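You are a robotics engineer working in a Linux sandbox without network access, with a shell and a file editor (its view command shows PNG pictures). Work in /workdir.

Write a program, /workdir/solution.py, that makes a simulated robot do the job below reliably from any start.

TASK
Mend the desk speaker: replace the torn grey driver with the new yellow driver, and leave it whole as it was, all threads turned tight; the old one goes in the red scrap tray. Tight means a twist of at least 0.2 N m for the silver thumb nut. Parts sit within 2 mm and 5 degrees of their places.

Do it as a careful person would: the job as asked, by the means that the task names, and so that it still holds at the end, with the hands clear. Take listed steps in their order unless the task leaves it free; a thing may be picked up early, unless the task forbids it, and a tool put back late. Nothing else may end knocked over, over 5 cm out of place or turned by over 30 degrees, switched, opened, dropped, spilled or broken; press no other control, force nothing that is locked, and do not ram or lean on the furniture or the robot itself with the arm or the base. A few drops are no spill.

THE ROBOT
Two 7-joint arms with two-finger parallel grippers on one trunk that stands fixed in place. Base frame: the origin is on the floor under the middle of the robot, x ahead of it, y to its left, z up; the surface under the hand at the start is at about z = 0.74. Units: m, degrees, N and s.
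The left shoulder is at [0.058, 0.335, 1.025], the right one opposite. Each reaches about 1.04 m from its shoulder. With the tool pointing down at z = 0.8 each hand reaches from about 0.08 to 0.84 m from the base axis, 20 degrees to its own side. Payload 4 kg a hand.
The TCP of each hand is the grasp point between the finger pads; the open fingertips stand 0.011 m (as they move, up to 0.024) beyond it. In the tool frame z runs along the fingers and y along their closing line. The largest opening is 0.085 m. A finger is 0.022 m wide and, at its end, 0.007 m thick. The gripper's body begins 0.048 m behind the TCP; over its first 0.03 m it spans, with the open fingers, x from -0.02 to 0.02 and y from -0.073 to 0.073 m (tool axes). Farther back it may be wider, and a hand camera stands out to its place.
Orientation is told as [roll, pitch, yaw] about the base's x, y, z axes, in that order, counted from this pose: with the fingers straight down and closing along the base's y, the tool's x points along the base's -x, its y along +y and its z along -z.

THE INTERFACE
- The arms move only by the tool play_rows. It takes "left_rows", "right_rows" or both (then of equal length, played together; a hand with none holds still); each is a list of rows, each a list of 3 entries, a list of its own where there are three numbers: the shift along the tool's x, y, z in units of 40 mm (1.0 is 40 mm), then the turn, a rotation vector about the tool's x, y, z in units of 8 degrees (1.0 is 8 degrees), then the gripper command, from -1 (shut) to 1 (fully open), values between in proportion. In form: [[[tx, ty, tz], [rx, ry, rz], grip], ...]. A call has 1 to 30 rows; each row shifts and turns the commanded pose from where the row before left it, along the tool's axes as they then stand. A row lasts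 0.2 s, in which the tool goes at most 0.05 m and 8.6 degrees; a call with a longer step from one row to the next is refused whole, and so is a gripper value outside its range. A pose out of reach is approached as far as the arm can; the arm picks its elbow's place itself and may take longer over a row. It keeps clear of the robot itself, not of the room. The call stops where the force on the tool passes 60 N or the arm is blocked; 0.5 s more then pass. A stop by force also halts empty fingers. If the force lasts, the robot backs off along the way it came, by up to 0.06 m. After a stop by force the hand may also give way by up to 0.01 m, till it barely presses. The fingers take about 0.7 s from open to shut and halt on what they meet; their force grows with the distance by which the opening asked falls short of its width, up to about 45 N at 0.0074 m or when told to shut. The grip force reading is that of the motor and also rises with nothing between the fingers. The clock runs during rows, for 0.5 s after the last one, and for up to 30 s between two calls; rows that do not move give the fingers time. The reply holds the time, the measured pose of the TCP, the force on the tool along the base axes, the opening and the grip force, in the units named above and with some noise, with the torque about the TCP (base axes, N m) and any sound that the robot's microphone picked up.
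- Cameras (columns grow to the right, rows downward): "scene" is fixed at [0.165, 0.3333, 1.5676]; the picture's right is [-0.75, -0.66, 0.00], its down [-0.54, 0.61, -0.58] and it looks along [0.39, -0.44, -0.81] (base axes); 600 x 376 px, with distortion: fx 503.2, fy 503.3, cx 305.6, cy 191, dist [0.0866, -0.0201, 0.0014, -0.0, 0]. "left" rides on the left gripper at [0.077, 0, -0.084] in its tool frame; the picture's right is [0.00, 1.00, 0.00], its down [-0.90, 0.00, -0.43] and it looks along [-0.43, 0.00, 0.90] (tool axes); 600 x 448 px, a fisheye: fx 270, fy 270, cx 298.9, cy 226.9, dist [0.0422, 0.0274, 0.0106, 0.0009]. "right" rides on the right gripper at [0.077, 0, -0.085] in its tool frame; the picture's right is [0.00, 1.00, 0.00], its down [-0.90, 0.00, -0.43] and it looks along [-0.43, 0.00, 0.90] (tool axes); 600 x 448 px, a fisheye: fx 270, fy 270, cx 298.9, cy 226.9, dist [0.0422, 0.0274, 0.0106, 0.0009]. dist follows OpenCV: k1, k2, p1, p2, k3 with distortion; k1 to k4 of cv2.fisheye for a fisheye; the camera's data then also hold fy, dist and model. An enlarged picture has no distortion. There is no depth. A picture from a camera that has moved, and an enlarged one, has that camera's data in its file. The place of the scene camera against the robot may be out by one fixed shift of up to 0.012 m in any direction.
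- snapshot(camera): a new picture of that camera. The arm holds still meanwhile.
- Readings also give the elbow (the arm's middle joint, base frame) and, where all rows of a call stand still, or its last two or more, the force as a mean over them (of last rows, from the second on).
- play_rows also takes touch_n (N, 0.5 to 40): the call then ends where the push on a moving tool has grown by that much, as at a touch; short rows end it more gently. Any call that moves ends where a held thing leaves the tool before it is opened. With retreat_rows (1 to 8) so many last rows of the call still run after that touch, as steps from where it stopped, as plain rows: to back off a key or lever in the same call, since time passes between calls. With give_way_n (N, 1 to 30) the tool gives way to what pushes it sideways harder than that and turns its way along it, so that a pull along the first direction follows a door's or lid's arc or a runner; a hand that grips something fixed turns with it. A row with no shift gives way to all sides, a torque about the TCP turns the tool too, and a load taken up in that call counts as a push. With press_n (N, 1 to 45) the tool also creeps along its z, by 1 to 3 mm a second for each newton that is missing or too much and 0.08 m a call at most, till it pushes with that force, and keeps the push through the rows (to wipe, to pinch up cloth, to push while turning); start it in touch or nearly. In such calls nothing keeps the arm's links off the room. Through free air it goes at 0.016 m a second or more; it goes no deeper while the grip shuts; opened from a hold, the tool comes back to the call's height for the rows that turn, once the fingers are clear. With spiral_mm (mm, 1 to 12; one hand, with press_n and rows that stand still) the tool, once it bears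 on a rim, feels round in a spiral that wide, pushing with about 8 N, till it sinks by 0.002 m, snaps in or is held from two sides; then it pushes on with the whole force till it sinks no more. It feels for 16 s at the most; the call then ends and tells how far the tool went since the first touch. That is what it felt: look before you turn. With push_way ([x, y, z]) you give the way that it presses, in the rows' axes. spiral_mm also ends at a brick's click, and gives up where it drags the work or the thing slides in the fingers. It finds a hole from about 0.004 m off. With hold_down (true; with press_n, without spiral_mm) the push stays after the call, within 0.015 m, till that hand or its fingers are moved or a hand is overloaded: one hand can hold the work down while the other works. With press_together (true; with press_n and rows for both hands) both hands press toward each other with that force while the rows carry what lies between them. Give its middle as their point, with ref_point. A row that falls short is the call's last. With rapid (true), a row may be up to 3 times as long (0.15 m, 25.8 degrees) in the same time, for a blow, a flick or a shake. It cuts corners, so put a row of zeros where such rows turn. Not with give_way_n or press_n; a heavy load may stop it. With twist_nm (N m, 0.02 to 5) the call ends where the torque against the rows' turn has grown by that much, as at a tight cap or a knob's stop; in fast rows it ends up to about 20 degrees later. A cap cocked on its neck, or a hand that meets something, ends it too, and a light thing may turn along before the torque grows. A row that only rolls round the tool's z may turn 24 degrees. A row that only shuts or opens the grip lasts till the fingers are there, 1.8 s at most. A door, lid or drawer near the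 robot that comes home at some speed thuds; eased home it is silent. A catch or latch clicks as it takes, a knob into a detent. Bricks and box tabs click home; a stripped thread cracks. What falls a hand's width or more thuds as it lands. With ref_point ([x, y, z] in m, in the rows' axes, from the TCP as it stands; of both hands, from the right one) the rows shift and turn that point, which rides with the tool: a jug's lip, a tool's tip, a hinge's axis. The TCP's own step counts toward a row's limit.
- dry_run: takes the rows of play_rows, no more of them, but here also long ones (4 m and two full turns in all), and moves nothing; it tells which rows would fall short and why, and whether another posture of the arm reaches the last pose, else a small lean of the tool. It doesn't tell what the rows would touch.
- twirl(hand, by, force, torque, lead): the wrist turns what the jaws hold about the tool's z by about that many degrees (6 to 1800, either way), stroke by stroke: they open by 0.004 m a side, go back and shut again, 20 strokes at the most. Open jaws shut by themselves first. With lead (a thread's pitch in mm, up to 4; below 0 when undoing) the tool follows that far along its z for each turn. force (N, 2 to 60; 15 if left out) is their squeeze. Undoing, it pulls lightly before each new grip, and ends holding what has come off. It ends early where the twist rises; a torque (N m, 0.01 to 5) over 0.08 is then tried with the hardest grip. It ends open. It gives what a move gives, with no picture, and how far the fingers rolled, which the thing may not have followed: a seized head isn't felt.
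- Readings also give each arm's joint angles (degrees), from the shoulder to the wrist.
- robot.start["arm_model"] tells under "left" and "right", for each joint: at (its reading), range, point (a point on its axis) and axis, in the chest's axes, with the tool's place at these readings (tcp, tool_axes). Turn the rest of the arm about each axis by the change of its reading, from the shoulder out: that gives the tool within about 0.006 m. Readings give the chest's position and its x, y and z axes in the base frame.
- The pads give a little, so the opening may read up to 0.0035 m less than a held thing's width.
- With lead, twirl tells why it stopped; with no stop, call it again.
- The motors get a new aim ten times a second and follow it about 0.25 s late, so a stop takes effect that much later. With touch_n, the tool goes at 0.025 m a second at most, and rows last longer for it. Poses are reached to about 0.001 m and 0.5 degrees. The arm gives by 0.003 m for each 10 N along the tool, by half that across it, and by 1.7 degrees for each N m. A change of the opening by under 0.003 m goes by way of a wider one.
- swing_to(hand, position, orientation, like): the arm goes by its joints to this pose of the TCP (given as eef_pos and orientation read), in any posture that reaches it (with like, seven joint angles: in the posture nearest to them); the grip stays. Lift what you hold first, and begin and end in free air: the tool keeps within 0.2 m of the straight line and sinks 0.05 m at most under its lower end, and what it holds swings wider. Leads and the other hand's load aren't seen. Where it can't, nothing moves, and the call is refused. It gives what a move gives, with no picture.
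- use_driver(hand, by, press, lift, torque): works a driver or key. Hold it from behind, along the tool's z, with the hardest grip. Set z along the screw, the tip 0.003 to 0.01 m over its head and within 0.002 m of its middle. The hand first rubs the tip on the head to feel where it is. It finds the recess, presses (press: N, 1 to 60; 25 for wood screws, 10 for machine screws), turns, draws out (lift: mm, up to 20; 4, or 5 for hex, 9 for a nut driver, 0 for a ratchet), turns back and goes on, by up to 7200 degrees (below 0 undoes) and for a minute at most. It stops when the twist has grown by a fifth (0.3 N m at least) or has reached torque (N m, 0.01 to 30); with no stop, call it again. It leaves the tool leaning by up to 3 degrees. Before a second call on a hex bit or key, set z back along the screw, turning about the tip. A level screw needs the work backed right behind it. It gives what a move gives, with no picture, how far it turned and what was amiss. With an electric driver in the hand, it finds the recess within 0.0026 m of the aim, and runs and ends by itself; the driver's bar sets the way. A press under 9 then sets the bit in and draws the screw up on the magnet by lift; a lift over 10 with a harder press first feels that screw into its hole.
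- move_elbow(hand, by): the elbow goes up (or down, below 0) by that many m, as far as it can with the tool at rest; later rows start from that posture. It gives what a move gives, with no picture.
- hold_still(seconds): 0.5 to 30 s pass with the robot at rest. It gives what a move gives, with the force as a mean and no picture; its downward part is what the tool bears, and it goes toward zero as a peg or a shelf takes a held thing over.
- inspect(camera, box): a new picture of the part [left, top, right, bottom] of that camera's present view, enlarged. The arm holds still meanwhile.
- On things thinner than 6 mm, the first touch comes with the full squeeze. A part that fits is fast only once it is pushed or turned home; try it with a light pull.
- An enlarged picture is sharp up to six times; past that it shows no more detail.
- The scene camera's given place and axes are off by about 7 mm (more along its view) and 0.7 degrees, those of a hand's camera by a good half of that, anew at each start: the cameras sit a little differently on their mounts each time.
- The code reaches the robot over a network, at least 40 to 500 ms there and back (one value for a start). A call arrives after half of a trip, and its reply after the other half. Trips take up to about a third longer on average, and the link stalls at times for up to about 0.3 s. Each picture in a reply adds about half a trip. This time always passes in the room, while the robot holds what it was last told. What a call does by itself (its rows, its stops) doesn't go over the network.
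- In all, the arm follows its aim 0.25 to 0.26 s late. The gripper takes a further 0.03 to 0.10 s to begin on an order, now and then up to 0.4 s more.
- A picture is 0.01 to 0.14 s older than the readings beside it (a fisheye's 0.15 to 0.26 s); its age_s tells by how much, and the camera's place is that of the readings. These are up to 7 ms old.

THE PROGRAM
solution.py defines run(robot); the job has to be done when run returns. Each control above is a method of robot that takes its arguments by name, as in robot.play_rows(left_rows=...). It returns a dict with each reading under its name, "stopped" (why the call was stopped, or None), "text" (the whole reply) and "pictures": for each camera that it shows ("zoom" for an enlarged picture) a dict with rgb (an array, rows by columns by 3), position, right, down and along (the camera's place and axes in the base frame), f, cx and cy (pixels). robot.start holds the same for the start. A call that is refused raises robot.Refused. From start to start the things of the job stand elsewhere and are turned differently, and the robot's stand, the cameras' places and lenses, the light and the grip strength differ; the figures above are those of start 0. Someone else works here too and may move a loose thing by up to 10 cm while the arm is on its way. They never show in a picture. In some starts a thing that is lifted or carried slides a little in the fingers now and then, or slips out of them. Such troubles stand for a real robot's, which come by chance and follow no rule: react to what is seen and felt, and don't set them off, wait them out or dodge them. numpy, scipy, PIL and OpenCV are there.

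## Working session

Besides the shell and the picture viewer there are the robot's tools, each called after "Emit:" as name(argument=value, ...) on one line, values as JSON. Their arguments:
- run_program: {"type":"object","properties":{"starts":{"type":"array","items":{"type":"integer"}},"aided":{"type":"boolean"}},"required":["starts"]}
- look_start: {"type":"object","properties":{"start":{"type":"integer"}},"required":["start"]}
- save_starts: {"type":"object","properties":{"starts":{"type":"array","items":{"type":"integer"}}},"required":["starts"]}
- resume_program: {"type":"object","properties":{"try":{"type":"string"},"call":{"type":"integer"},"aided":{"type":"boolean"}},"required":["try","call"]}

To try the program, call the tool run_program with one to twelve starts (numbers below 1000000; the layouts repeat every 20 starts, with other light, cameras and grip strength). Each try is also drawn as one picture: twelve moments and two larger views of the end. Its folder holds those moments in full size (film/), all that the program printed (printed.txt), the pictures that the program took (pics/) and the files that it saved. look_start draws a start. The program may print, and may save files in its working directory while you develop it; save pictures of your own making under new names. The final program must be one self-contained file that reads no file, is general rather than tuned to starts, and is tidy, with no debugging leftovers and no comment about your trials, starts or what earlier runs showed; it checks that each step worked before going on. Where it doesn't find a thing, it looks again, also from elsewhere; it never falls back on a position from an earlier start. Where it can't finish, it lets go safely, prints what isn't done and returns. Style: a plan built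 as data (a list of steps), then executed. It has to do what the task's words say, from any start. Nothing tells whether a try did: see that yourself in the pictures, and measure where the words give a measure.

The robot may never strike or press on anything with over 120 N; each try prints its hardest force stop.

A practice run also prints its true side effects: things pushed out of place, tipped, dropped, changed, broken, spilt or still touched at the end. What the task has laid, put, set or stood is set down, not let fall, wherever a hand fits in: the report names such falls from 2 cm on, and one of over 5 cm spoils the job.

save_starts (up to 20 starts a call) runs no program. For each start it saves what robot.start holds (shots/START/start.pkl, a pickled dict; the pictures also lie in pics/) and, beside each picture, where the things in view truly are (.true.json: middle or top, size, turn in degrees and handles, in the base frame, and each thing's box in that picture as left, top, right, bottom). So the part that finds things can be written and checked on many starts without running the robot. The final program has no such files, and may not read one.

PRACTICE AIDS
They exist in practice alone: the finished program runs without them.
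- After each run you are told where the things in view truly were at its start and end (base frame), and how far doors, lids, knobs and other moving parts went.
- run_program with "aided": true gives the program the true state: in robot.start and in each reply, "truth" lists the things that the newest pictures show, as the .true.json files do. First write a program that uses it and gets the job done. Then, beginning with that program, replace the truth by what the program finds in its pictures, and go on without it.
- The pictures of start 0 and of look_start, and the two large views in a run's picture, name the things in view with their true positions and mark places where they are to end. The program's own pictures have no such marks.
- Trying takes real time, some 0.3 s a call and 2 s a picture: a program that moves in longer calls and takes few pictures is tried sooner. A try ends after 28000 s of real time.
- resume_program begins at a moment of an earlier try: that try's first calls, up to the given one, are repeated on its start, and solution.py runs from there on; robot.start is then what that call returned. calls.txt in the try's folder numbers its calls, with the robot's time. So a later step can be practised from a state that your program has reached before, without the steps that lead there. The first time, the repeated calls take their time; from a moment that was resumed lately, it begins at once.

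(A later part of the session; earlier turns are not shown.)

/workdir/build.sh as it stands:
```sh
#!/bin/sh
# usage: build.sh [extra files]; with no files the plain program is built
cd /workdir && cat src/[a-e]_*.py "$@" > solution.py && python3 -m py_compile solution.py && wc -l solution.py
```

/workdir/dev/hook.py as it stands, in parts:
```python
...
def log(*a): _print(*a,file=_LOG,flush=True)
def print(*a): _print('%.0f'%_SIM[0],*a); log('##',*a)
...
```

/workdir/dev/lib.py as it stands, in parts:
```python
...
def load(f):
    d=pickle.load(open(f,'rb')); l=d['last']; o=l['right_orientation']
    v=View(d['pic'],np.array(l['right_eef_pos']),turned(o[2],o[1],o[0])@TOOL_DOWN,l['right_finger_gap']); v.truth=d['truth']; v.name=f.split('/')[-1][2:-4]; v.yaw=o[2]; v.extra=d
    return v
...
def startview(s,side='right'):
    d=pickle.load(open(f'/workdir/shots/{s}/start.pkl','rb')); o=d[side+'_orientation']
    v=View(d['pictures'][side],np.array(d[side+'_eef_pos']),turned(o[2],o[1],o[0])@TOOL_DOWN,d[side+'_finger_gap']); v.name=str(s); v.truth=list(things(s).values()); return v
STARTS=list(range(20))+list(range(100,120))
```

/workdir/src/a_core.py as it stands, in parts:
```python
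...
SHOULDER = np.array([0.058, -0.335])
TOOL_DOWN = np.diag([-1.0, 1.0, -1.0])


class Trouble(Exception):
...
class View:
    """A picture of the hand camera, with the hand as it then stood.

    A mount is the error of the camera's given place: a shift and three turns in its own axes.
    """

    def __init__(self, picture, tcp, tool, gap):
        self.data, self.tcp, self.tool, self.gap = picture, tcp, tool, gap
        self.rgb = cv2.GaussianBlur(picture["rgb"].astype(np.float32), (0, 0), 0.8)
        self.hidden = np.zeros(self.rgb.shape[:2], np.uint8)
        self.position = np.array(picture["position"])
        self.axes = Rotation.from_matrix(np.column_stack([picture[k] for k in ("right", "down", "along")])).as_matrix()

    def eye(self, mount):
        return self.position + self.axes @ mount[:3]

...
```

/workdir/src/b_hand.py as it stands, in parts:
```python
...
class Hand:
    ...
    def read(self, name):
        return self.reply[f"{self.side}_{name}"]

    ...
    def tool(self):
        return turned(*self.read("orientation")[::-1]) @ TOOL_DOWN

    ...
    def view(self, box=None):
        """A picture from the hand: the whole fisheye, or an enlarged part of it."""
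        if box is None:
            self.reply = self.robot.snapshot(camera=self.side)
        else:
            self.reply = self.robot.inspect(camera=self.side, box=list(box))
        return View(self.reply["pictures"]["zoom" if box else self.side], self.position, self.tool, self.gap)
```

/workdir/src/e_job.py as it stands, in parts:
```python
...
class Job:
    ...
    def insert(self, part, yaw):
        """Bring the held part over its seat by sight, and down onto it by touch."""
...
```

```bash
cd /workdir && cat src/e_job.py
```

```text
# ---------------------------------------------------------------- the job

HOLE, STUD_A, STUD_B = -0.024, 0.023, -0.071  # places along the cabinet
STUD_TOP = TABLE + 0.112
CRUISE = STUD_TOP + 0.02   # what is lowest on the hand travels at this height
LOOKOUT = TABLE + 0.3
WIDE, CLOSE = (130, 30, 470, 370), (150, 80, 450, 380)
PITCH = 0.001 / 360        # rise of a nut for each degree
THREAD = 0.0061            # rise at which a nut leaves its thread
STROKE = (-350, -130)      # yaws, counted from the bearing, between which a nut is turned
LIGHT, AJAR = 0.0228, 0.034
TIGHT = 0.3


@dataclass(eq=False)
class Part:
    name: str
    kind: Kind
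    along: float            # its place along the cabinet
    seat: float             # height of its underside there
    fitted: bool = True     # whether it is on the cabinet
    pose: np.ndarray = None  # where it was last known to lie otherwise
    laid: bool = False      # whether it has been put down there on purpose
    raised: float = 0.0     # how far a nut stands above its seat

    @property
    def width(self):
        return self.kind.size[1]

    @property
    def drop(self):
        """How far its underside hangs below the TCP."""
        return self.kind.grip + fingertip(self.width)


def make_parts():
    return {part.name: part for part in (
        Part("clamp plate", PLATE, HOLE, TABLE + 0.078),
        Part("grille", GRILLE, HOLE, TABLE + 0.082),
        Part("inner nut", NUT, STUD_A, TABLE + 0.1),
        Part("outer nut", NUT, STUD_B, TABLE + 0.1),
        Part("inner washer", WASHER, STUD_A, TABLE + 0.091),
        Part("outer washer", WASHER, STUD_B, TABLE + 0.091),
        Part("old driver", OLD_DRIVER, HOLE, TABLE + 0.042),
        Part("new driver", NEW_DRIVER, HOLE, TABLE + 0.042, fitted=False))}


class Job:
    def __init__(self, robot):
        self.robot = robot
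        self.hand = Hand(robot, "right", robot.start)
        self.parts, self.bench = make_parts(), Bench()
        self.mount = np.zeros(6)
        self.cabinet = self.tray = None
        self.held = self.grasp = None

    # ---- what is where

    def seat(self, part):
        return np.array([*(self.cabinet[:2] + part.along * heading(self.cabinet[5])), part.seat + part.raised,
                         0, 0, self.cabinet[5]])

    def lying(self, but=None):
        return [part for part in self.parts.values() if part.pose is not None and part not in (but, self.held)]

    def boxes(self, but=None):
        """Poses and sizes of the known things on the bench."""
        stack = self.seat(self.parts["grille"])
        return [(self.cabinet, CABINET.size), (stack, (0.125, 0.06, 0.115)), (self.tray, TRAY.size),
                *((part.pose, np.add(part.kind.size, (0.03, 0.03, 0)) if part.kind is NEW_DRIVER else part.kind.size)
                  for part in self.lying(but))]

    def crosswise(self, wish):
        """A yaw at which the fingers close across the cabinet, as close to a wish as the wrist allows."""
        middle = bearing(self.cabinet) - 245
        yaw = nearest(self.cabinet[5], wish, 180)
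        return yaw if abs(yaw - middle) < 100 else nearest(self.cabinet[5], middle, 180)

    def yaw_at(self, pose, part, wish):
        """The yaw at which the hand has the most room for a part at a pose."""
        if part.kind.symmetry:
            return nearest(pose[5], np.clip(pose[5], bearing(pose) - 255, bearing(pose) - 250), 180)
        yaws = bearing(pose) + np.arange(FREE_YAWS[0], FREE_YAWS[1] + 1, 5)
        return self.bench.best_yaw(self.boxes(part), part.kind, pose, yaws, wish)

    # ---- looking

    def held_pose(self):
        return np.array([*(self.hand.position + self.hand.tool @ self.grasp), 0, 0, self.hand.yaw])

    def look(self, box=None):
        """A picture without what the hand holds."""
        view = self.hand.view(box)
        if self.held:
            view.hide(np.add(self.held.kind.size, (0.008, 0.008, 0)), self.held_pose(), self.mount)
        return view

    def map_bench(self, view):
        view.hide((0.2, 0.11, 0.1), self.cabinet, self.mount)
        self.bench.update(view, self.mount)

    def spot(self, view, kind, around, reach, floor=TABLE):
        """The pose of a thing of this kind near a place, or None."""
        for pose, score in search(view, self.mount, kind, around, reach, floor):
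            pose, _, share = fit([view], kind.outline, pose, (0.005, 0.005, 0, 0, 0, 4 * bool(kind.symmetry)), self.mount)
            twin = any(part.kind is kind and part.laid and apart(part.pose, pose) < 0.01 and apart(part.pose, around) > 0
                       for part in self.lying())
            if score > (0.45 if kind is CABINET else 0.62) and share > 0.5 and not twin:
                return pose
        return None

    def find(self, kinds, around):
        """Look down from one vantage after another until these kinds of thing are all seen."""
        found, views = {}, []
        for x, y, yaw in ((0.45, 0, -185), (0.5, -0.15, -330), (0.45, 0.15, -260), (0.38, 0, -330)):
            xy = np.array([x, np.clip(around[1] + y, -0.42, 0.12)])
            self.travel(xy, LOOKOUT, bearing(xy) + yaw)
            views.append(self.look())
            for kind in kinds:
                if found.get(kind) is None:
                    found[kind] = self.spot(views[-1], kind, xy, 0.42)
            if all(pose is not None for pose in found.values()):
                return [found[kind] for kind in kinds], views
        raise Trouble(f"the {' and the '.join(kind.name for kind in kinds if found[kind] is None)} can't be found")

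    def sight_cabinet(self, view):
        """Bring the cabinet's pose up to date from a close view."""
        for spread, reaches in ((0.003, (0.003, 0.0015, 0.001)), (0.01, (0.012, 0.008, 0.004, 0.002, 0.001))):
            pose, _, share = fit([view], CABINET.outline, self.cabinet, (spread, spread, 0, 0, 0, 500 * spread),
                                 self.mount, reaches=reaches)
            if share > 0.65:
                self.cabinet = pose
                return
        raise Trouble("the cabinet isn't where it was")

    # ---- moving

    def travel(self, xy, z, yaw):
        """Go up, over the work and down to a pose, and come to rest there."""
        hand = self.hand
        cruise = max(CRUISE + (self.held.drop if self.held else 0.024), z)
        rows = hand.line(z=cruise, step=0.035) if hand.aim[2] < cruise - 0.002 else []
        if abs(yaw - hand.yaw) > 45 + 160 * apart(xy, hand.aim):
            rows += hand.roll(yaw)
        rows += hand.line(xy, cruise, yaw, lean_for(xy, cruise))
        if z < cruise:
            rows += hand.line(z=z, lean=lean_for(xy, z), step=0.022)
        hand.move(rows + hand.wait(3))

    def holds(self, part):
        return part.width - 0.004 < self.hand.gap < part.width + 0.002

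    def above_seat(self, part, yaw):
        self.travel(self.seat(part), CRUISE + 0.024, yaw)
        view = self.look(CLOSE)
        self.sight_cabinet(view)
        return view

    def above_lying(self, part, wish):
        """Bring the open hand over a part on the bench, following it if it has been moved."""
        for _ in range(5):
            guess = part.pose
            self.travel(guess, guess[2] + part.kind.size[2] + 0.028 + fingertip(part.width), self.yaw_at(guess, part, wish))
            seen = self.spot(self.look(CLOSE), part.kind, guess, 0.04, guess[2])
            if seen is None:
                part.laid = False
                (part.pose,), views = self.find([part.kind], guess)
                self.map_bench(views[-1])
                continue
            part.pose = np.array([*seen[:5], nearest(seen[5], self.hand.yaw, 180)])
            if apart(seen, guess) < 0.015 and not (part.kind.symmetry and abs(part.pose[5] - self.hand.yaw) > 10):
                return
        raise Trouble(f"the {part.name} isn't where it was seen")

    def lower_over(self, part, pose, yaw):
        """Let the open fingers down round a part, feeling for anything in the way."""
        hand = self.hand
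        hand.move(hand.line(pose, pose[2] + part.kind.size[2] + 0.006 + fingertip(part.width), yaw, step=0.02), trust=0.5)
        if hand.play(hand.line(pose, pose[2] + part.drop, step=0.005), touch_n=6):
            raise Trouble(f"the fingers met something over the {part.name}")

    def fetch(self, part):
        """Take a part from wherever it is, and lift it clear."""
        hand = self.hand
        hand.opening = part.width + SLACK
        if part.fitted:
            self.above_seat(part, self.crosswise(hand.yaw))
            pose, yaw = self.seat(part), self.crosswise(hand.yaw)
        else:
            self.above_lying(part, self.crosswise(hand.yaw))
            pose, yaw = part.pose, part.pose[5] if part.kind.symmetry else hand.yaw
        self.lower_over(part, pose, yaw)
        self.lift(part, pose)

    def lift(self, part, pose):
        hand = self.hand
        hand.move(hand.wait(1, 0), trust=0)
        if not self.holds(part):
            raise Trouble(f"the fingers haven't closed on the {part.name}")
        self.held, self.grasp = part, (pose[:3] - hand.position) @ hand.tool * (1, 0, 1)
        clear = STUD_TOP + 0.003 if part.kind is not OLD_DRIVER else TABLE + 0.075
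        if part.fitted and hand.play(hand.line(z=clear + part.drop, step=0.005), touch_n=9) and self.holds(part):
            self.held = None
            hand.play(hand.line(z=pose[2] + part.drop, step=0.005), touch_n=5)
            raise Trouble(f"the {part.name} sticks")
        part.fitted, part.laid, part.raised, part.pose = False, False, 0.0, pose
        self.check_held()

    def check_held(self):
        if not self.holds(self.held):
            raise Trouble(f"the {self.held.name} has left the fingers")

    def set_down(self, pose):
        """Set the held part down by touch and let go of it."""
        hand, part = self.hand, self.held
        self.check_held()
        touched = hand.play(hand.line(z=pose[2] + part.drop - 0.006, step=0.003), touch_n=3)
        self.check_held()
        if not touched:
            raise Trouble(f"the {part.name} finds nothing to stand on")
        part.pose, part.laid = np.array([*self.held_pose()[:2], pose[2], 0, 0, hand.yaw]), True
        self.let_go()

    def let_go(self):
        hand, self.held = self.hand, None
        hand.move(hand.wait(1, hand.gap + SLACK) + hand.line(z=hand.aim[2] + 0.02, step=0.02))

    def lay_aside(self):
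        """Lay the held part on free mat, leaving room for those still to come off."""
        part = self.held
        queue = [other for other in self.parts.values()
                 if other is part or other.fitted and other.kind in (PLATE, GRILLE)]
        plot = self.bench.plots(self.boxes(), [other.kind for other in queue], self.seat(part), self.hand.yaw)[queue.index(part)]
        if plot is None:
            raise Trouble(f"there is no room for the {part.name}")
        self.travel(plot, TABLE + part.drop + 0.012, plot[5])
        self.set_down(plot)

    def insert(self, part, yaw):
        """Bring the held part over its seat by sight, and down onto it by touch."""
        hand, rest = self.hand, part.seat + (THREAD if part.kind is NUT else 0)
        for _ in range(3):
            self.travel(self.seat(part), STUD_TOP + 0.01 + part.drop, yaw)
            self.check_held()
            view = hand.view(CLOSE)
            seen, _, share = fit([view], part.kind.outline, self.held_pose(),
                                 (0.003, 0.003, 0, 0, 0, 3 * bool(part.kind.symmetry)), self.mount, reaches=(0.003, 0.0015, 0.001))
            seen = seen if share > 0.5 else self.held_pose()
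            view.hide(np.add(part.kind.size, (0.006, 0.006, 0)), seen, self.mount)
            self.sight_cabinet(view)
            xy = self.seat(part)[:2] + hand.position[:2] - seen[:2]
            turn = nearest(self.cabinet[5] - seen[5], 0, 180) if part.kind.symmetry else 0
            mouth = TABLE + 0.075 if part.kind is NEW_DRIVER else STUD_TOP + 0.003
            hand.move(hand.line(xy, yaw=hand.yaw + turn) + hand.line(z=mouth + part.drop, step=0.01) + hand.wait(), trust=0.8)
            hand.play(hand.line(xy, rest + part.drop - 0.004, step=0.004), touch_n=5)
            self.check_held()
            if self.held_pose()[2] > rest + 0.003:
                hand.play(hand.wait(), trust=1.0, press_n=6, spiral_mm=3)
                self.check_held()
            if abs(self.held_pose()[2] - rest) < 0.0025 and apart(hand.position, xy) < 0.0035:
                part.fitted, part.pose, part.raised = True, None, rest - part.seat
                return
            hand.play(hand.line(z=mouth + part.drop, step=0.005), touch_n=9)
        raise Trouble(f"the {part.name} doesn't go into its place")

    # ---- turning nuts

    def reach_nut(self, nut, end):
        """Bring the open fingers round a nut on its stud, unless they are there."""
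        hand = self.hand
        if apart(hand.aim, self.seat(nut)) > 0.004 or hand.aim[2] > STUD_TOP + nut.drop:
            hand.opening = nut.width + SLACK
            self.above_seat(nut, bearing(self.seat(nut)) + STROKE[end])
            self.lower_over(nut, self.seat(nut), hand.yaw)

    def stroke(self, nut, by, opening, step=23.5, **options):
        """Turn a nut by some degrees, below 0 down its thread, with a fresh grip if the wrist needs one."""
        hand, seat = self.hand, self.seat(nut)
        low, high = bearing(seat) + np.array(STROKE)
        start, rows = np.clip(hand.yaw, low - min(by, 0), high - max(by, 0)), []
        if abs(start - hand.yaw) > 5:
            rows = hand.wait(1, AJAR) + hand.line(seat, seat[2] + nut.drop) + hand.roll(start) + hand.wait()
        if hand.opening != opening:
            hand.move(rows + hand.wait(1, opening), trust=0.15)
        if not self.holds(nut):
            raise Trouble(f"the fingers haven't closed on the {nut.name}")
        start = hand.yaw
        stop = hand.play(hand.roll(start + by, 0 if "press_n" in options else by * PITCH, step),
                         trust=1.0 if "press_n" in options else 0.15, **options)
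        nut.raised = float(np.clip(nut.raised + (hand.yaw - start) * PITCH, 0, THREAD))
        return stop

    def comes_off(self):
        """A light pull: whether the gripped nut follows it."""
        return not self.hand.play(self.hand.line(z=self.hand.aim[2] + 0.004, step=0.002), touch_n=3.5)

    def run_to_washer(self, nut):
        """Turn a nut down until the twist rises."""
        for _ in range(16):
            if self.stroke(nut, -np.ptp(STROKE), LIGHT, twist_nm=0.08) and nut.raised < 0.002:
                nut.raised = 0.0
                return
        raise Trouble(f"the {nut.name} doesn't come to bear")

    def twist(self):
        return self.hand.read("wrist_torque")[2]

    # ---- the steps

    def stow_left_hand(self):
        left = Hand(self.robot, "left", self.hand.reply)
        left.move(left.line((0.33, 0.42), 1.08))

    def survey(self):
        """Find the cabinet, the tray and the new driver, and map the free mat."""
        starts = [View(self.robot.start["pictures"][hand.side], hand.position, hand.tool, hand.gap)
                  for hand in (Hand(self.robot, side, self.robot.start) for side in ("left", "right"))]
        around = self.spot(starts[1], CABINET, self.hand.position, 0.45)
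        (self.cabinet, self.tray, self.parts["new driver"].pose), views = self.find(
            [CABINET, TRAY, NEW_DRIVER], self.hand.position if around is None else around)
        for view in starts + views:
            self.map_bench(view)

    def calibrate(self):
        """Learn how the camera sits on the hand, from views of the cabinet from several sides."""
        views = []
        for along, z, yaw in ((0, 0.27, -185), (STUD_B, 0.16, -160), (0, 0.22, -250), (STUD_A, 0.156, STROKE[0])):
            xy = self.cabinet[:2] + along * heading(self.cabinet[5])
            self.travel(xy, TABLE + z, bearing(xy) + yaw)
            views.append(self.look(WIDE))
        pose, mount, share = fit(views, CABINET.outline, self.cabinet, (0.01, 0.01, 0, 0, 0, 3), np.zeros(6),
                                 (0.004, 0.004, 0.006, 0.5, 0.5, 0.5), (0.012, 0.008, 0.005, 0.003, 0.002, 0.001, 0.001))
        if share < 0.75:
            raise Trouble("the views of the cabinet don't agree")
        self.cabinet, self.mount = pose, mount

    def unscrew(self, nut):
        if nut.fitted:
            self.reach_nut(nut, 0)
            self.map_bench(self.look())
            for count in range(18):
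                self.stroke(nut, np.ptp(STROKE), LIGHT if count else 0)
                if nut.raised > THREAD - 0.0003 and self.comes_off():
                    break
            else:
                raise Trouble(f"the {nut.name} doesn't come off")
            self.lift(nut, np.array([*self.seat(nut)[:2], self.hand.position[2] - nut.drop, 0, 0, 0]))
            self.lay_aside()
        self.remove(nut)

    def remove(self, part):
        if not part.laid:
            self.fetch(part)
            self.map_bench(self.look())
            self.lay_aside()

    def scrap(self, part):
        self.fetch(part)
        for _ in range(3):
            goal = self.tray + (0, 0, 0.004, 0, 0, 0)
            boxes = [box for box in self.boxes() if box[0] is not self.tray]
            yaws = bearing(goal) + np.arange(FREE_YAWS[0], FREE_YAWS[1] + 1, 5)
            yaw = self.bench.best_yaw([*boxes, (self.tray, (0.12, 0.12, 0))], part.kind, goal, yaws, self.hand.yaw)
            self.travel(goal, CRUISE + part.drop, yaw)
            self.check_held()
            seen = self.spot(self.look(), TRAY, goal, 0.15)
            self.tray = self.find([TRAY], goal)[0][0] if seen is None else seen
            if apart(self.tray, goal) < 0.025:
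                break
        else:
            raise Trouble("the tray isn't where it was seen")
        z = goal[2] + part.drop + 0.016
        outward = part.drop * np.sin(np.radians(lean_for(self.tray, z))) * heading(bearing(self.tray))
        self.hand.move(self.hand.line(self.tray[:2] - outward) + self.hand.line(z=z, lean=lean_for(self.tray, z), step=0.022))
        self.set_down(goal)
        self.travel(self.hand.aim, CRUISE, self.hand.yaw)
        seen = self.spot(self.look(CLOSE), part.kind, self.tray, 0.035, goal[2])
        if seen is None:
            raise Trouble(f"the {part.name} isn't seen in the tray")

    def install(self, part):
        if not part.fitted:
            self.fetch(part)
            self.insert(part, self.crosswise(self.hand.yaw))
            self.let_go()
        self.check_seated(part)

    def check_seated(self, part):
        view = self.above_seat(part, self.hand.yaw)
        seat = self.seat(part)
        seen, _, share = fit([view], part.kind.outline, seat, (0.003, 0.003, 0, 0, 0, 2 * bool(part.kind.symmetry)),
                             self.mount, reaches=(0.003, 0.0015, 0.001))
        if share < 0.3 or apart(seen, seat) > 0.003:
            print(f"The {part.name} doesn't look seated.")

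    def start_nut(self, nut):
        """Set a nut on its stud and turn it until the thread holds it."""
        if nut.fitted:
            self.reach_nut(nut, 1)
        else:
            self.fetch(nut)
            self.insert(nut, bearing(self.seat(nut)) + STROKE[1])
            self.held = None
        for count in range(6):
            self.stroke(nut, -np.ptp(STROKE), LIGHT, press_n=3)
            if count:
                if not self.comes_off():
                    return
                nut.raised = THREAD
                self.hand.play(self.hand.line(z=nut.seat + THREAD + nut.drop - 0.002, step=0.002), touch_n=3)
        raise Trouble(f"the thread doesn't take the {nut.name}")

    def run_down(self, nut):
        """Turn a nut down to just short of its washer."""
        self.reach_nut(nut, 1)
        while nut.raised > 0.001:
            if self.stroke(nut, -np.ptp(STROKE), LIGHT, twist_nm=0.08) and nut.raised < 0.002:
                break
        self.hand.move(self.hand.wait(1, AJAR))

    def level(self, nut, back):
        """Run a nut down till it bears, then ease it, since the plate rocks on the driver."""
        self.reach_nut(nut, 1)
        self.run_to_washer(nut)
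        self.stroke(nut, back, 0)
        self.hand.move(self.hand.wait(1, AJAR))

    def tighten(self, nut):
        self.reach_nut(nut, 1)
        for _ in range(3):
            if nut.raised > 0:
                self.run_to_washer(nut)
            self.stroke(nut, -60, 0, step=2, twist_nm=0.18)
            twists = [0.0]
            while len(twists) < 14 and self.hand.yaw > bearing(self.seat(nut)) + STROKE[0] - 25:
                self.hand.move(self.hand.roll(self.hand.yaw - (3 if twists[-1] < TIGHT else 0.5)) + self.hand.wait(), trust=0)
                twists.append(self.twist())
                if min(twists[-2:]) > TIGHT - 0.03:
                    self.hand.move(self.hand.wait(1, AJAR))
                    return
            nut.raised = 0.0 if twists[-1] > 0.1 else PITCH
        raise Trouble(f"the {nut.name} doesn't get tight")

    def withdraw(self):
        self.hand.opening = max(self.hand.opening, self.hand.gap + 0.004)
        self.travel(self.hand.aim, LOOKOUT, self.hand.yaw)

    # ---- when a step fails

    def recover(self):
        """Get back to an empty hand and a fresh picture of the bench."""
        hand = self.hand
        hand.follow(1.0)
        if self.held and not self.holds(self.held):
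            self.held.pose = np.array([*hand.position[:2], TABLE, 0, 0, hand.yaw])
            self.held = None
        if not self.held:
            hand.play(hand.wait(1, min(hand.gap + SLACK, 0.085)))
        if self.cabinet is not None:
            (self.cabinet, self.tray), views = self.find([CABINET, TRAY], self.cabinet)
            self.map_bench(views[-1])
        if self.held:
            self.lay_aside()

    def give_up(self):
        """Put down what is held and take the hand away, as far as that can be done."""
        for action in (self.recover, self.withdraw):
            try:
                action()
            except (Trouble, self.robot.Refused) as trouble:
                print(f"While stopping: {trouble}")


ATTEMPTS = 4
PLAN = [
    (Job.stow_left_hand, None),
    (Job.survey, None),
    (Job.calibrate, None),
    (Job.unscrew, "inner nut"),
    (Job.unscrew, "outer nut"),
    (Job.remove, "inner washer"),
    (Job.remove, "outer washer"),
    (Job.remove, "grille"),
    (Job.remove, "clamp plate"),
    (Job.scrap, "old driver"),
    (Job.install, "new driver"),
    (Job.install, "clamp plate"),
    (Job.install, "grille"),
    (Job.install, "inner washer"),
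    (Job.install, "outer washer"),
    (Job.start_nut, "inner nut"),
    (Job.run_down, "inner nut"),
    (Job.start_nut, "outer nut"),
    (Job.level, "outer nut", 220),
    (Job.level, "inner nut", 45),
    (Job.tighten, "outer nut"),
    (Job.tighten, "inner nut"),
    (Job.tighten, "outer nut"),
    (Job.check_seated, "outer nut"),
    (Job.check_seated, "inner nut"),
    (Job.withdraw, None),
]


def describe(action, name, *_):
    return f"{action.__name__.replace('_', ' ')} {name or ''}".strip()


def perform(job, action, name, *details):
    """Do one step, with a fresh look before each further attempt. Tells whether it worked."""
    for attempt in range(ATTEMPTS):
        try:
            if attempt:
                job.recover()
            action(job, *([job.parts[name]] if name else []), *details)
            return True
        except (Trouble, job.robot.Refused) as trouble:
            print(f"{describe(action, name)}: {trouble}")
    return False


def run(robot):
    job = Job(robot)
    for index, step in enumerate(PLAN):
        if not perform(job, *step):
            job.give_up()
            print("Not done: " + "; ".join(describe(*left) for left in PLAN[index:]))
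            return
    print("The speaker is mended.")
```

```bash
cd /workdir && cat dev/hook.py dev/survey_run.py dev/lib.py; ls runs; ls dev
```

```text
# ---- development hook
import pickle, sys, time as _time
np.set_printoptions(precision=4, suppress=True, linewidth=190)
_N=[0]; _TRUTH=[[]]; _LOG=open('log.txt','w'); _T0=_time.time(); _print=print; _SIM=[0]
def log(*a): _print(*a,file=_LOG,flush=True)
def print(*a): _print('%.0f'%_SIM[0],*a); log('##',*a)
class Spy:
    def __init__(s,r): s._r=r; s.start=r.start; s.Refused=r.Refused; _TRUTH[0]=r.start.get('truth',[])
    def __getattr__(s,k):
        f=getattr(s._r,k)
        def g(**kw):
            _N[0]+=1; r=f(**kw); _SIM[0]=r.get('time',_SIM[0])
            if r.get('truth'): _TRUTH[0]=r['truth']
            return r
        return g
def _who(skip=('move','look','_view2','_play2','_fit2','view','play','_search2')):
    f=sys._getframe(1)
    while f.f_code.co_name in skip: f=f.f_back
    return f.f_code.co_name
_play=Hand.play
def _play2(s,rows,trust=0.3,tag=None,**o):
    aim,axes=s.aim.copy(),s.axes.copy(); out=_play(s,rows,trust,**o); l=s.reply
    log('%3d %-10s %6.1f'%(_N[0],(tag or _who())[:10],l['time']),s.position,'y%.0f'%s.yaw,'e',np.round((s.position-aim)*1e3,1),np.round(Rotation.from_matrix(s.tool@axes.T).as_rotvec(degrees=True),1),'F',s.read('ft_force'),'T',s.read('wrist_torque')[2],'g',s.gap,s.read('grasp_force'),'j7',s.read('joint angles')[6],'el',s.read('elbow')[1],'STOP '+out.split(':',1)[-1][:60] if out else '',l.get('sound') or '')
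    tail=l['text'][l['text'].find('chest axes'):].split('\n')[1:]
    tail=[t for t in tail if t.strip() and not t.startswith('stopped') and 'picture' not in t]
    if tail: log('      >',' | '.join(tail)[:300])
    return out
Hand.play=_play2
_view=Hand.view
def _view2(s,box=None,tag=None):
    v=_view(s,box); tag='%03d_%s'%(_N[0],tag or _who()); v.name=tag; v.truth=_TRUTH[0]; j=_JOB[0]
    pickle.dump(dict(pic=v.data,truth=_TRUTH[0],last={k:x for k,x in s.reply.items() if k!='pictures'},mount=j and j.mount,cabinet=j and j.cabinet,held=j and j.held and (j.held.name,j.held_pose()),step=_STEP[0]),open('z_%s.pkl'%tag,'wb'))
    return v
Hand.view=_view2
_JOB=[None]; _STEP=['']
_NAMES={'cabinet':'cabinet','scrap tray':'red scrap','new driver':'yellow driver','old driver':'grey driver','clamp plate':'clamp','grille':'grille','washer':'rubber washer','thumb nut':'silver thumb'}
def true_of(name,near=None):
    c=[t for t in _TRUTH[0] if name in t['name'] and 'centre' in t]
    if near is not None: c.sort(key=lambda t:np.linalg.norm(np.array(t['centre'][:2])-near[:2]))
    return c[0] if c else None
_fit=fit
def _fit2(views,outline,pose,*a,**k):
    p,m,s=_fit(views,outline,pose,*a,**k)
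    kind=[x for x in (CABINET,TRAY,NEW_DRIVER,OLD_DRIVER,PLATE,GRILLE,WASHER,NUT) if x.outline is outline]; kind=kind[0].name if kind else '?'
    t=true_of(_NAMES.get(kind,'?'),p)
    log('      fit',getattr(views[-1],'name',''),kind,p,'moved',np.round((p-pose)[:3]*1e3,1),'share %.2f'%s,*(('err',np.round((p[:2]-t['centre'][:2])*1e3,1),'z',t['foot_top_z'][0],'yaw',t['yaw'],'tilt',t['tilt']) if t else ()),*(('mount',m) if len(views)>2 else ()))
    return p,m,s
fit=_fit2
_search=search
def _search2(view,mount,kind,*a,**k):
    f=_search(view,mount,kind,*a,**k); log('      search',kind.name,[(np.round(p[:2],3).tolist(),round(float(s),2)) for p,s in f]); return f
search=_search2
if 'Job' in globals():
    _init=Job.__init__
    def _init2(s,robot): _init(s,Spy(robot)); _JOB[0]=s
    Job.__init__=_init2
    _perform=perform
    def perform(job,*step):
        _STEP[0]=describe(*step); log('==',_STEP[0],'sim %.0f real %.0f'%(_SIM[0],_time.time()-_T0)); ok=_perform(job,*step)
        pickle.dump({k:v for k,v in dict(mount=job.mount,cabinet=job.cabinet,tray=job.tray,parts={n:(p.fitted,p.pose,p.laid,p.raised) for n,p in job.parts.items()},bench=(job.bench.mat,job.bench.bare,job.bench.ever_bare),call=_N[0]).items()},open('s_%03d.pkl'%_N[0],'wb'))
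        return ok
def shuffle(job,part):
    job.fetch(part); job.hand.view(CLOSE,'held'); job.map_bench(job.look())
    job.travel(job.seat(part),CRUISE+part.drop,job.crosswise(job.hand.yaw)); job.check_held(); job.hand.view(CLOSE,'carried')
    job.lay_aside()
PLAN=PLAN[:3]+[(shuffle,'new driver')]*2
import sys,os,json,glob,pickle,time
for f in sorted(glob.glob('/workdir/src/[a-d]_*.py')): exec(compile(open(f).read(),f,'exec'))
np.set_printoptions(precision=4, suppress=True, linewidth=170)
def load(f):
    d=pickle.load(open(f,'rb')); l=d['last']; o=l['right_orientation']
    v=View(d['pic'],np.array(l['right_eef_pos']),turned(o[2],o[1],o[0])@TOOL_DOWN,l['right_finger_gap']); v.truth=d['truth']; v.name=f.split('/')[-1][2:-4]; v.yaw=o[2]; v.extra=d
    return v
def truth(v,name,near=None):
    c=[t for t in v.truth if name in t['name'] and 'centre' in t]
    if near is not None: c.sort(key=lambda t:np.linalg.norm(np.array(t['centre'][:2])-near[:2]))
    return c[0] if c else None
def draw(v,outline,pose,mount,K=2,im=None):
    if im is None:
        im=cv2.resize(v.data['rgb'],None,fx=K,fy=K,interpolation=cv2.INTER_CUBIC); cv2.putText(im,v.name,(4,24),0,0.9,(0,255,0),2)
    e=find_edges(v,outline,pose,mount,0.001)
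    if e:
        uv=v.project(placed(e[0],pose),mount)
        for a,b,n,s in zip(uv,e[1],e[2],e[3]):
            ok=s and abs((a-b)@n)<1.2
            cv2.circle(im,tuple(np.round(((a+.5)*K-.5)*8).astype(int)),12,(0,255,0) if ok else (255,0,255),-1,cv2.LINE_AA,3)
    return im
def sheet(ims,cols=3,W=600,out='/tmp/m.png'):
    ims=[cv2.resize(i,(W,int(W*i.shape[0]/i.shape[1])),interpolation=cv2.INTER_AREA) for i in ims]
    H=max(i.shape[0] for i in ims); ims=[np.pad(i,((0,H-i.shape[0]),(0,0),(0,0))) for i in ims]
    while len(ims)%cols: ims.append(ims[0]*0)
    cv2.imwrite(out,np.vstack([np.hstack(ims[i:i+cols]) for i in range(0,len(ims),cols)])[...,::-1])
def things(s):
    T={}
    for c in('right','left','scene'):
        for t in json.load(open(f'/workdir/shots/{s}/pics/000_{c}.true.json'))['things']: T.setdefault(t['name'],t)
    return T
def startview(s,side='right'):
    d=pickle.load(open(f'/workdir/shots/{s}/start.pkl','rb')); o=d[side+'_orientation']
    v=View(d['pictures'][side],np.array(d[side+'_eef_pos']),turned(o[2],o[1],o[0])@TOOL_DOWN,d[side+'_finger_gap']); v.name=str(s); v.truth=list(things(s).values()); return v
STARTS=list(range(20))+list(range(100,120))
002_start0
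003_start0
004_start10
004_start7
004_start8
005_start0
006_start0
007_start0
008_start0
009_start0
010_start0
011_start0
012_start0
013_start8
015_start10
015_start8
016_start10
017_start10
018_start7
base.py
exp007.py
exp010.py
exp012.py
exp014.py
exp016.py
fit0.py
fit1.py
fit2.py
hook.py
lib.py
mech.py
mont.py
pk.py
survey_run.py
swivel.py
t_bench.py
t_col.py
t_col2.py
t_dims.py
t_dims2.py
t_fit.py
t_hand.py
t_joint.py
t_search.py
t_search2.py
t_stats.py
t_wall.py
t_z.py
topdown.py
```

```bash
cd /workdir && python3 - <<'E'
import re
p='src/b_hand.py'; s=open(p).read()
old=s[s.index("        if box is None:\n            self.reply = self.robot.snapshot"):]
new='''        if box is None:
            picture = self.robot.snapshot(camera=self.side)["pictures"][self.side]
        else:
            picture = self.robot.inspect(camera=self.side, box=list(box))["pictures"]["zoom"]
        return View(picture, self.position, self.tool, self.gap)
'''
open(p,'w').write(s.replace(old,new))
p='dev/hook.py'; s=open(p).read()
s=s.replace("    return v\nHand.view","    log('      view',tag,'lens',np.round((v.position-v.tcp)@v.tool*1e3,1))\n    return v\nHand.view")
open(p,'w').write(s)
E
./build.sh dev/hook.py dev/survey_run.py
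```

```text
1081 solution.py
```

Emit:
run_program(starts=[7], aided=true)

```text
start 7: the program ran to its end; ended at 66 s after 35 calls; force stops 0; side effects: none; picture: runs/019_start7/film.png
truly, at the start (base frame, m): wooden speaker cabinet middle [0.409, -0.09, 0.796], turned -100.0 degrees; new yellow driver middle [0.48, -0.182, 0.758], turned -77.0 degrees; black clamp plate middle [0.413, -0.066, 0.82], turned -100.0 degrees; silver grille middle [0.413, -0.066, 0.826], turned -100.0 degrees; red rubber washer middle [0.422, -0.02, 0.835], turned -100.0 degrees; red rubber washer middle [0.405, -0.113, 0.835], turned -100.0 degrees; silver thumb nut middle [0.422, -0.02, 0.847], turned -100.0 degrees; silver thumb nut middle [0.405, -0.113, 0.847], turned -100.0 degrees; torn grey driver middle [0.413, -0.066, 0.8], turned -100.0 degrees; scrap top [0.431, 0.127, 0.744], turned 103.0 degrees; red scrap tray middle [0.431, 0.127, 0.755], turned 103.0 degrees; desk speaker leaflet middle [0.686, -0.084, 0.873], turned -101.0 degrees
truly, at the end (base frame, m): wooden speaker cabinet middle [0.409, -0.09, 0.796], turned -100.0 degrees; new yellow driver middle [0.331, 0.05, 0.758], turned 34.0 degrees; black clamp plate middle [0.413, -0.066, 0.82], turned -100.0 degrees; silver grille middle [0.413, -0.066, 0.826], turned -100.0 degrees; red rubber washer middle [0.422, -0.02, 0.835], turned -100.0 degrees; red rubber washer middle [0.405, -0.113, 0.835], turned -100.0 degrees; silver thumb nut middle [0.422, -0.02, 0.847], turned -100.0 degrees; silver thumb nut middle [0.405, -0.113, 0.847], turned -100.0 degrees; torn grey driver middle [0.413, -0.066, 0.8], turned -100.0 degrees; scrap top [0.431, 0.127, 0.744], turned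 103.0 degrees; red scrap tray middle [0.431, 0.127, 0.755], turned 103.0 degrees; red silicone pad middle [0.375, 0.455, 0.744], turned 0.0 degrees; desk speaker leaflet middle [0.686, -0.084, 0.873], turned -101.0 degrees; black thumb nut middle [0.332, 0.589, 0.747], turned -90.0 degrees; yellow buffer middle [0.392, 0.6, 0.746], turned -90.0 degrees; press plate middle [0.545, 0.465, 0.757], turned -90.0 degrees
66 The speaker is mended.
```

```bash
cd /workdir && cat runs/019_start7/log.txt | cut -c1-260
```

```text
== stow left hand sim 0 real 0
  1 stow_left_    4.5 [0.3295 0.4195 1.0814] y0 e [-0.5 -0.5  1.4] [-0.1 -0.1  0.1] F [-0.7, -0.5, 0.2] T -0.02 g 0.0854 0.0 j7 166.9 el 0.4998  
== survey sim 4 real 4
      search cabinet [([0.406, -0.084], 0.96), ([0.403, -0.228], 0.32)]
      fit  cabinet [  0.4074  -0.0845   0.74     0.       0.     259.5048] moved [ 1.3 -0.9  0. ] share 0.85 err [-1.6  5.5] z 0.74 yaw -100.0 tilt 0
  2 travel        9.3 [ 0.4504 -0.0825  1.0402] y-152 e [0.4 2.  0.2] [-0.1 -0.   0.1] F [0.2, 0.2, -0.5] T 0.0 g 0.0852 0.0 j7 0.4 el -0.2302  
      view 003_find lens [ 77.7   0.6 -85.6]
      search cabinet [([0.414, -0.093], 1.0), ([0.486, -0.168], 0.42), ([0.366, -0.219], 0.4)]
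      fit 003_find cabinet [  0.4131  -0.0924   0.74     0.       0.     259.5301] moved [-0.9  1.1  0. ] share 0.97 err [ 4.1 -2.4] z 0.74 yaw -100.0 tilt 0
      search scrap tray [([0.438, 0.123], 1.0), ([0.102, -0.009], 0.38), ([0.309, -0.411], 0.36), ([0.666, 0.081], 0.33)]
      fit 003_find scrap tray [ 0.4362  0.1229  0.74    0.      0.     12.5181] moved [-1.8  0.4  0. ] share 0.62 err [ 5.2 -4.1] z 0.74 yaw 103.0 tilt 0
      search new driver [([0.485, -0.184], 1.0)]
      fit 003_find new driver [ 0.4846 -0.1856  0.74    0.      0.      0.    ] moved [-0.4 -1.7  0. ] share 1.00 err [ 4.6 -3.6] z 0.74 yaw -77.0 tilt 0
== calibrate sim 9 real 12
  4 travel       11.7 [ 0.414  -0.0925  1.0099] y-151 e [ 0.9 -0.1 -0.1] [-0.2 -0.   0.1] F [-0.7, -0.3, -0.3] T 0.02 g 0.0852 0.0 j7 0.0 el -0.2423  
      view 005_calibrate lens [ 77.9   0.4 -85.5]
  6 travel       14.3 [ 0.4236 -0.0227  0.8983] y-120 e [-2.4 -0.1 -1.7] [ 0.2 -0.   0.1] F [-0.3, 0.1, 0.2] T -0.01 g 0.0852 0.1 j7 23.9 el -0.1834  
      view 007_calibrate lens [ 77.5   1.1 -85.2]
  8 travel       18.0 [ 0.4119 -0.0924  0.9603] y-216 e [-1.2 -0.   0.3] [0.  0.  0.3] F [0.6, -0.1, -0.5] T -0.01 g 0.0852 0.0 j7 -26.6 el -0.048  
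      view 009_calibrate lens [ 77.8  -0.6 -85.6]
 10 travel       21.7 [ 0.4082 -0.1149  0.8987] y-318 e [-0.7  0.1  2.7] [ 0.1 -0.  -0.2] F [0.3, -0.6, -1.1] T 0.02 g 0.0852 0.1 j7 -107.2 el 0.0448  
      view 011_calibrate lens [ 76.   -0.7 -85.5]
      fit 011_calibrate cabinet [  0.4097  -0.0897   0.74     0.       0.     259.4065] moved [-3.3  2.7  0. ] share 0.90 err [0.7 0.3] z 0.74 yaw -100.0 tilt 0 mount [-0.0028 -0.      0.0018 -0.205  -0.2437  0.0272]
== shuffle new driver sim 22 real 33
 12 travel       26.3 [ 0.484  -0.1867  0.8246] y-206 e [-0.6 -1.1  0.9] [ 0.1 -0.  -0.1] F [0.0, -0.3, 0.3] T 0.01 g 0.069 0.1 j7 -28.4 el -0.2028  
      view 013_above_lying lens [ 78.   -1.  -85.1]
      search new driver [([0.482, -0.183], 1.0)]
      fit 013_above_lying new driver [ 0.4807 -0.1814  0.74    0.      0.      0.    ] moved [-1.2  1.4  0. ] share 1.00 err [0.7 0.6] z 0.74 yaw -77.0 tilt 0
 14 lower_over   27.8 [ 0.4814 -0.1823  0.8014] y-206 e [ 0.7 -0.9 -0.3] [ 0.   0.  -0.1] F [-0.1, -0.1, 0.4] T -0.01 g 0.069 0.0 j7 -28.1 el -0.1956  
 15 lower_over   29.2 [ 0.4802 -0.1812  0.7893] y-206 e [-0.5  0.2 -1.2] [ 0.   0.  -0.1] F [0.3, -0.3, 0.1] T 0.02 g 0.069 0.0 j7 -27.6 el -0.1938  
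 16 lift         31.1 [ 0.4805 -0.1814  0.7897] y-206 e [-0.  -0.  -0.5] [ 0.1 -0.  -0.1] F [-0.1, -1.8, -0.9] T 0.01 g 0.0559 38.9 j7 -27.5 el -0.1956  
      view 017_held lens [ 77.7  -0.7 -85.6]
      view 018_shuffle lens [ 77.7  -0.7 -85.6]
 19 travel       35.5 [ 0.4134 -0.0659  0.9224] y-281 e [-0.8  0.2 -0.1] [0.1 0.1 0.2] F [0.6, 0.0, -1.8] T -0.01 g 0.0559 38.8 j7 -90.5 el -0.0198  
      view 020_carried lens [ 76.5  -1.2 -85.3]
 21 travel       40.8 [0.3302 0.0508 0.8025] y-180 e [ 0.2  0.8 -0. ] [-0.1  0.1  0. ] F [-0.1, 0.4, -1.3] T -0.01 g 0.0559 38.2 j7 -55.7 el -0.1187  
 22 set_down     42.8 [0.3301 0.0508 0.79  ] y-180 e [0.  0.6 5.5] [-0.1  0.1 -0.1] F [-0.1, -1.4, -0.4] T 0.02 g 0.0559 38.7 j7 -55.7 el -0.1145 STOP  the force on the tool changed by as much as was asked; the  
 23 let_go       44.3 [0.3308 0.0496 0.8099] y-180 e [ 0.7 -1.2 -0.1] [-0.1  0.  -0. ] F [0.7, 1.0, 0.7] T -0.01 g 0.0688 0.1 j7 -55.5 el -0.1256  
== shuffle new driver sim 44 real 71
 24 travel       48.4 [0.3301 0.051  0.8228] y-265 e [-0.1  0.3 -0.9] [ 0.1 -0.2  0.4] F [0.1, 0.3, 0.0] T -0.01 g 0.0688 0.1 j7 -96.8 el -0.0103  
      view 025_above_lying lens [ 76.9  -0.8 -85.4]
      search new driver [([0.332, 0.051], 1.0)]
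      fit 025_above_lying new driver [0.3306 0.0513 0.74   0.     0.     0.    ] moved [-1.   0.6  0. ] share 1.00 err [0.6 0.3] z 0.74 yaw -52.0 tilt 0
 26 lower_over   50.0 [0.3294 0.0507 0.8012] y-265 e [-1.2 -0.6 -0.5] [ 0.1 -0.2 -0.1] F [0.1, 0.2, 0.5] T -0.01 g 0.0688 0.0 j7 -95.8 el -0.0013  
 27 lower_over   51.3 [0.3309 0.0507 0.7897] y-265 e [ 0.3 -0.6 -0.8] [-0.2  0.2  0. ] F [0.1, -0.3, -0.9] T 0.02 g 0.0688 0.1 j7 -95.1 el 0.0055  
 28 lift         53.4 [0.3305 0.051  0.7902] y-265 e [-0.2 -0.1 -0.1] [-0.2  0.1 -0.1] F [-0.6, 0.4, 0.3] T -0.01 g 0.056 39.1 j7 -95.3 el 0.0042  
      view 029_held lens [ 76.9  -0.9 -85.6]
      view 030_shuffle lens [ 76.9  -0.9 -85.6]
 31 travel       57.1 [ 0.414  -0.0646  0.9211] y-281 e [-0.2  1.5 -1.4] [-0.1  0.  -0.1] F [-0.1, 0.6, -0.6] T -0.01 g 0.056 39.0 j7 -99.5 el -0.0654  
      view 032_carried lens [ 76.5  -1.3 -85.7]
 33 travel       62.3 [0.3302 0.0491 0.8027] y-180 e [ 0.2 -0.9  0.2] [0.2 0.3 0.2] F [-0.3, 0.0, -0.3] T 0.01 g 0.056 39.3 j7 -63.2 el -0.1394  
 34 set_down     64.4 [0.3306 0.0497 0.7903] y-180 e [ 0.5 -0.   5.8] [-0.1 -0.1  0.2] F [-0.3, -0.2, 0.7] T 0.0 g 0.056 38.6 j7 -64.0 el -0.1302 STOP  the force on the tool changed by as much as was asked; the  
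 35 let_go       66.0 [0.3303 0.0496 0.8101] y-180 e [-0.3 -0.1 -0.2] [-0.1 -0.1 -0. ] F [-0.8, -0.1, -0.1] T -0.02 g 0.0696 0.0 j7 -63.5 el -0.1423  
## The speaker is mended.
```

View /workdir/runs/019_start7/film.png

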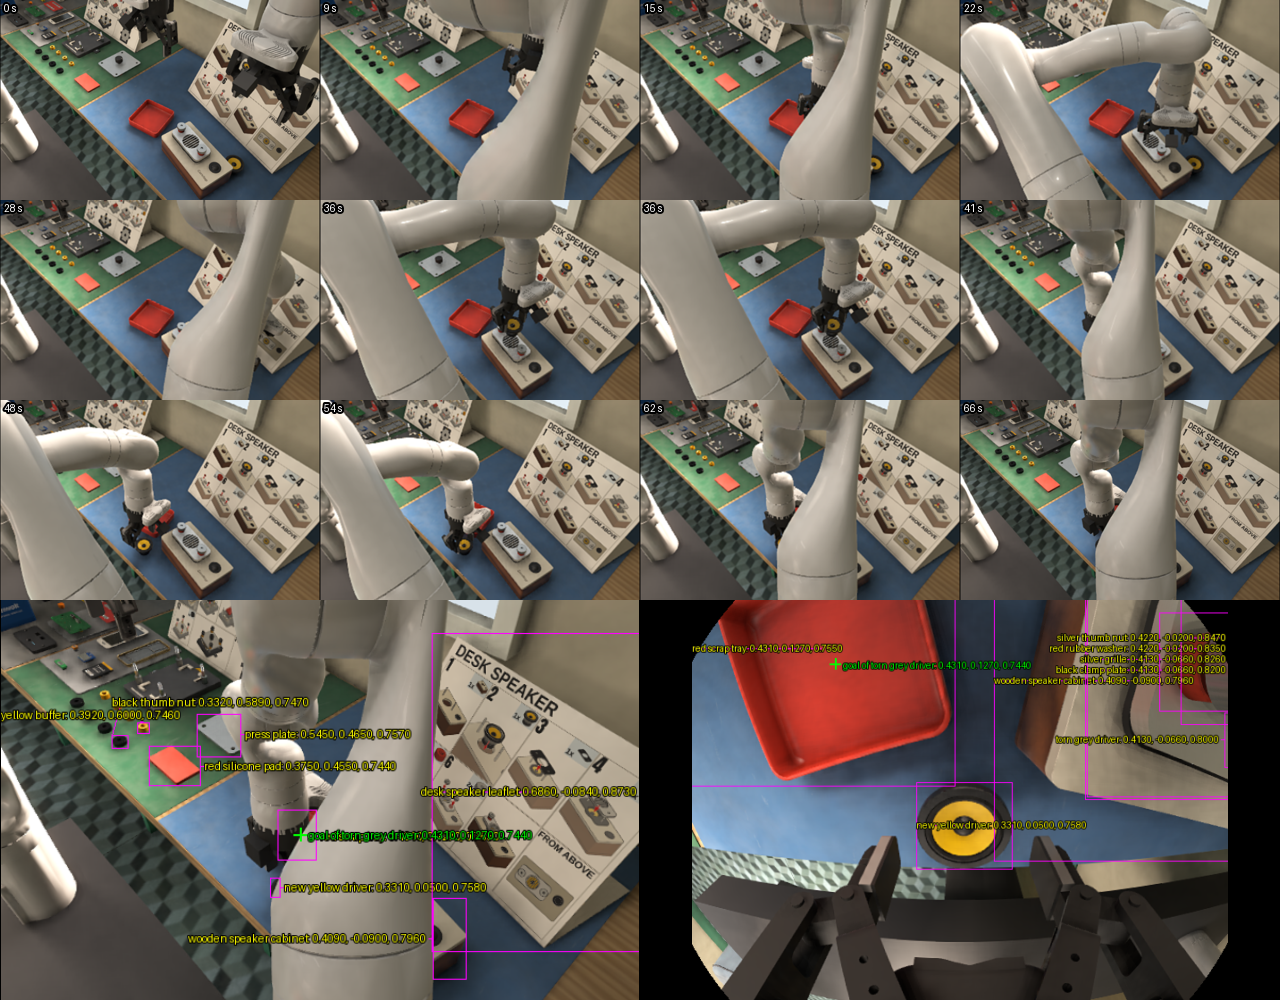

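```bash
cd /workdir/dev && cat > t_lens.py <<'E'
from lib import *
for run in sorted(glob.glob('../runs/*')):
    fs=sorted(glob.glob(run+'/z_*.pkl'))
    A=[];B=[]
    for f in fs:
        try: v=load(f)
        except Exception as e: continue
        A.append(np.hstack([v.tool[:2,:2],np.eye(2)])); B.append((v.position-v.tcp-v.tool[:,2]*-0.0855)[:2])
    if len(A)<4: continue
    A=np.vstack(A);B=np.concatenate(B)
    w=np.ones(len(B))
    for _ in range(10):
        x=np.linalg.lstsq(A*w[:,None],B*w,rcond=None)[0]; r=B-A@x; w=1/np.sqrt(1+(r/0.0003)**2)
    print(run,len(fs),np.round(x*1e3,2),'res',np.round(np.percentile(abs(r),[50,90,100])*1e3,2))
E
python3 t_lens.py; python3 - <<'E'
import sys; sys.path.insert(0,'/workdir/dev')
from lib import *
for s in STARTS[:20]:
    print(s,[np.round((v.position-v.tcp)@v.tool*1e3,1) for v in (startview(s),startview(s,'left'))])
E
```

```text
../runs/007_start0 29 [76.84 -0.1   0.99 -0.38] res [0.14 0.39 0.66]
../runs/009_start0 13 [76.83  0.03  0.86 -0.53] res [0.13 0.31 1.08]
../runs/010_start0 29 [76.82  0.02  0.96 -0.55] res [0.1  0.26 0.39]
../runs/011_start0 12 [76.84 -0.04  0.97 -0.45] res [0.11 0.21 0.37]
../runs/012_start0 20 [76.89  0.05  0.9  -0.48] res [0.11 0.28 0.47]
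../runs/015_start10 7 [76.66  0.18  0.2   0.63] res [0.08 0.17 0.27]
../runs/015_start8 7 [76.8  -0.   -0.23 -0.75] res [0.12 0.25 0.36]
../runs/016_start10 11 [76.68  0.08  0.28  0.82] res [0.1  0.27 0.45]
../runs/017_start10 11 [77.68  0.98 -0.42  1.94] res [0.12 0.26 0.77]
../runs/019_start7 13 [76.84  0.01  1.13  0.08] res [0.09 0.26 0.36]
0 [array([ 75.9,  -0.6, -85.3]), array([ 76.9,   0.1, -85.4])]
1 [array([ 76.8,  -0.9, -85.4]), array([ 76.4,   0.1, -85.4])]
2 [array([ 77.2,   0.8, -85.1]), array([ 77.1,  -0.2, -85.4])]
3 [array([ 75.5,   0.2, -85.6]), array([ 76.9,   0.2, -85.5])]
4 [array([ 77.4,  -0.6, -85.4]), array([ 77.1,  -0.1, -85.5])]
5 [array([ 75.8,   0.3, -85.5]), array([ 77. ,   0.2, -85.5])]
6 [array([ 76.5,   0.9, -85.3]), array([ 76.9,   0.2, -85.6])]
7 [array([ 75.6,   0.2, -85.5]), array([ 76.9,   0. , -85.5])]
8 [array([ 77.4,  -0.9, -85.3]), array([ 76.7,  -0.2, -85.5])]
9 [array([ 77.3,  -0.8, -85.2]), array([ 76.6,  -0.3, -85.6])]
10 [array([ 76.5,   0.8, -85.3]), array([ 76.8,   0.1, -85.2])]
11 [array([ 76.5,  -0.7, -85.2]), array([ 76.7,  -0.2, -85.5])]
12 [array([ 76.6,  -0.8, -85.4]), array([ 76.9,   0. , -85.4])]
13 [array([ 77.3,   0.6, -85.2]), array([ 77. ,  -0. , -85.4])]
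14 [array([ 76.6,  -0.6, -85.3]), array([ 78.6,  -0.1, -84.5])]
15 [array([ 77.3,   0.8, -85.4]), array([ 76.9,  -0.2, -85.4])]
16 [array([ 77.4,   0.7, -85.3]), array([ 77.2,  -0.2, -85.3])]
17 [array([ 76.5,  -0.8, -85.4]), array([ 76.6,  -0.2, -85.2])]
18 [array([ 78. ,  -0.3, -85.4]), array([ 77. ,  -0.2, -85.7])]
19 [array([ 76. ,   0.7, -85.6]), array([ 76.7,   0.1, -85.4])]
```

```bash
cd /workdir && python3 - <<'E'
p='src/a_core.py'; s=open(p).read()
s=s.replace('''TOOL_DOWN = np.diag([-1.0, 1.0, -1.0])
''','''TOOL_DOWN = np.diag([-1.0, 1.0, -1.0])
LENS = np.array([0.077, 0.0, -0.0855])  # the hand camera's place in the tool's axes
''')
s=s.replace('''        self.position = np.array(picture["position"])
''','''        self.position = tcp + tool @ LENS
''')
s=s.replace("A mount is the error of the camera's given place: a shift and three turns in its own axes.","A mount is how the camera is off its nominal place: a shift and three turns in its own axes.")
open(p,'w').write(s)
p='dev/hook.py'; s=open(p).read()
s=s.replace("np.round((v.position-v.tcp)@v.tool*1e3,1)","np.round((np.array(v.data['position'])-v.position)*1e3,1)")
open(p,'w').write(s)
E
./build.sh dev/hook.py dev/survey_run.py
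```

```text
1082 solution.py
```

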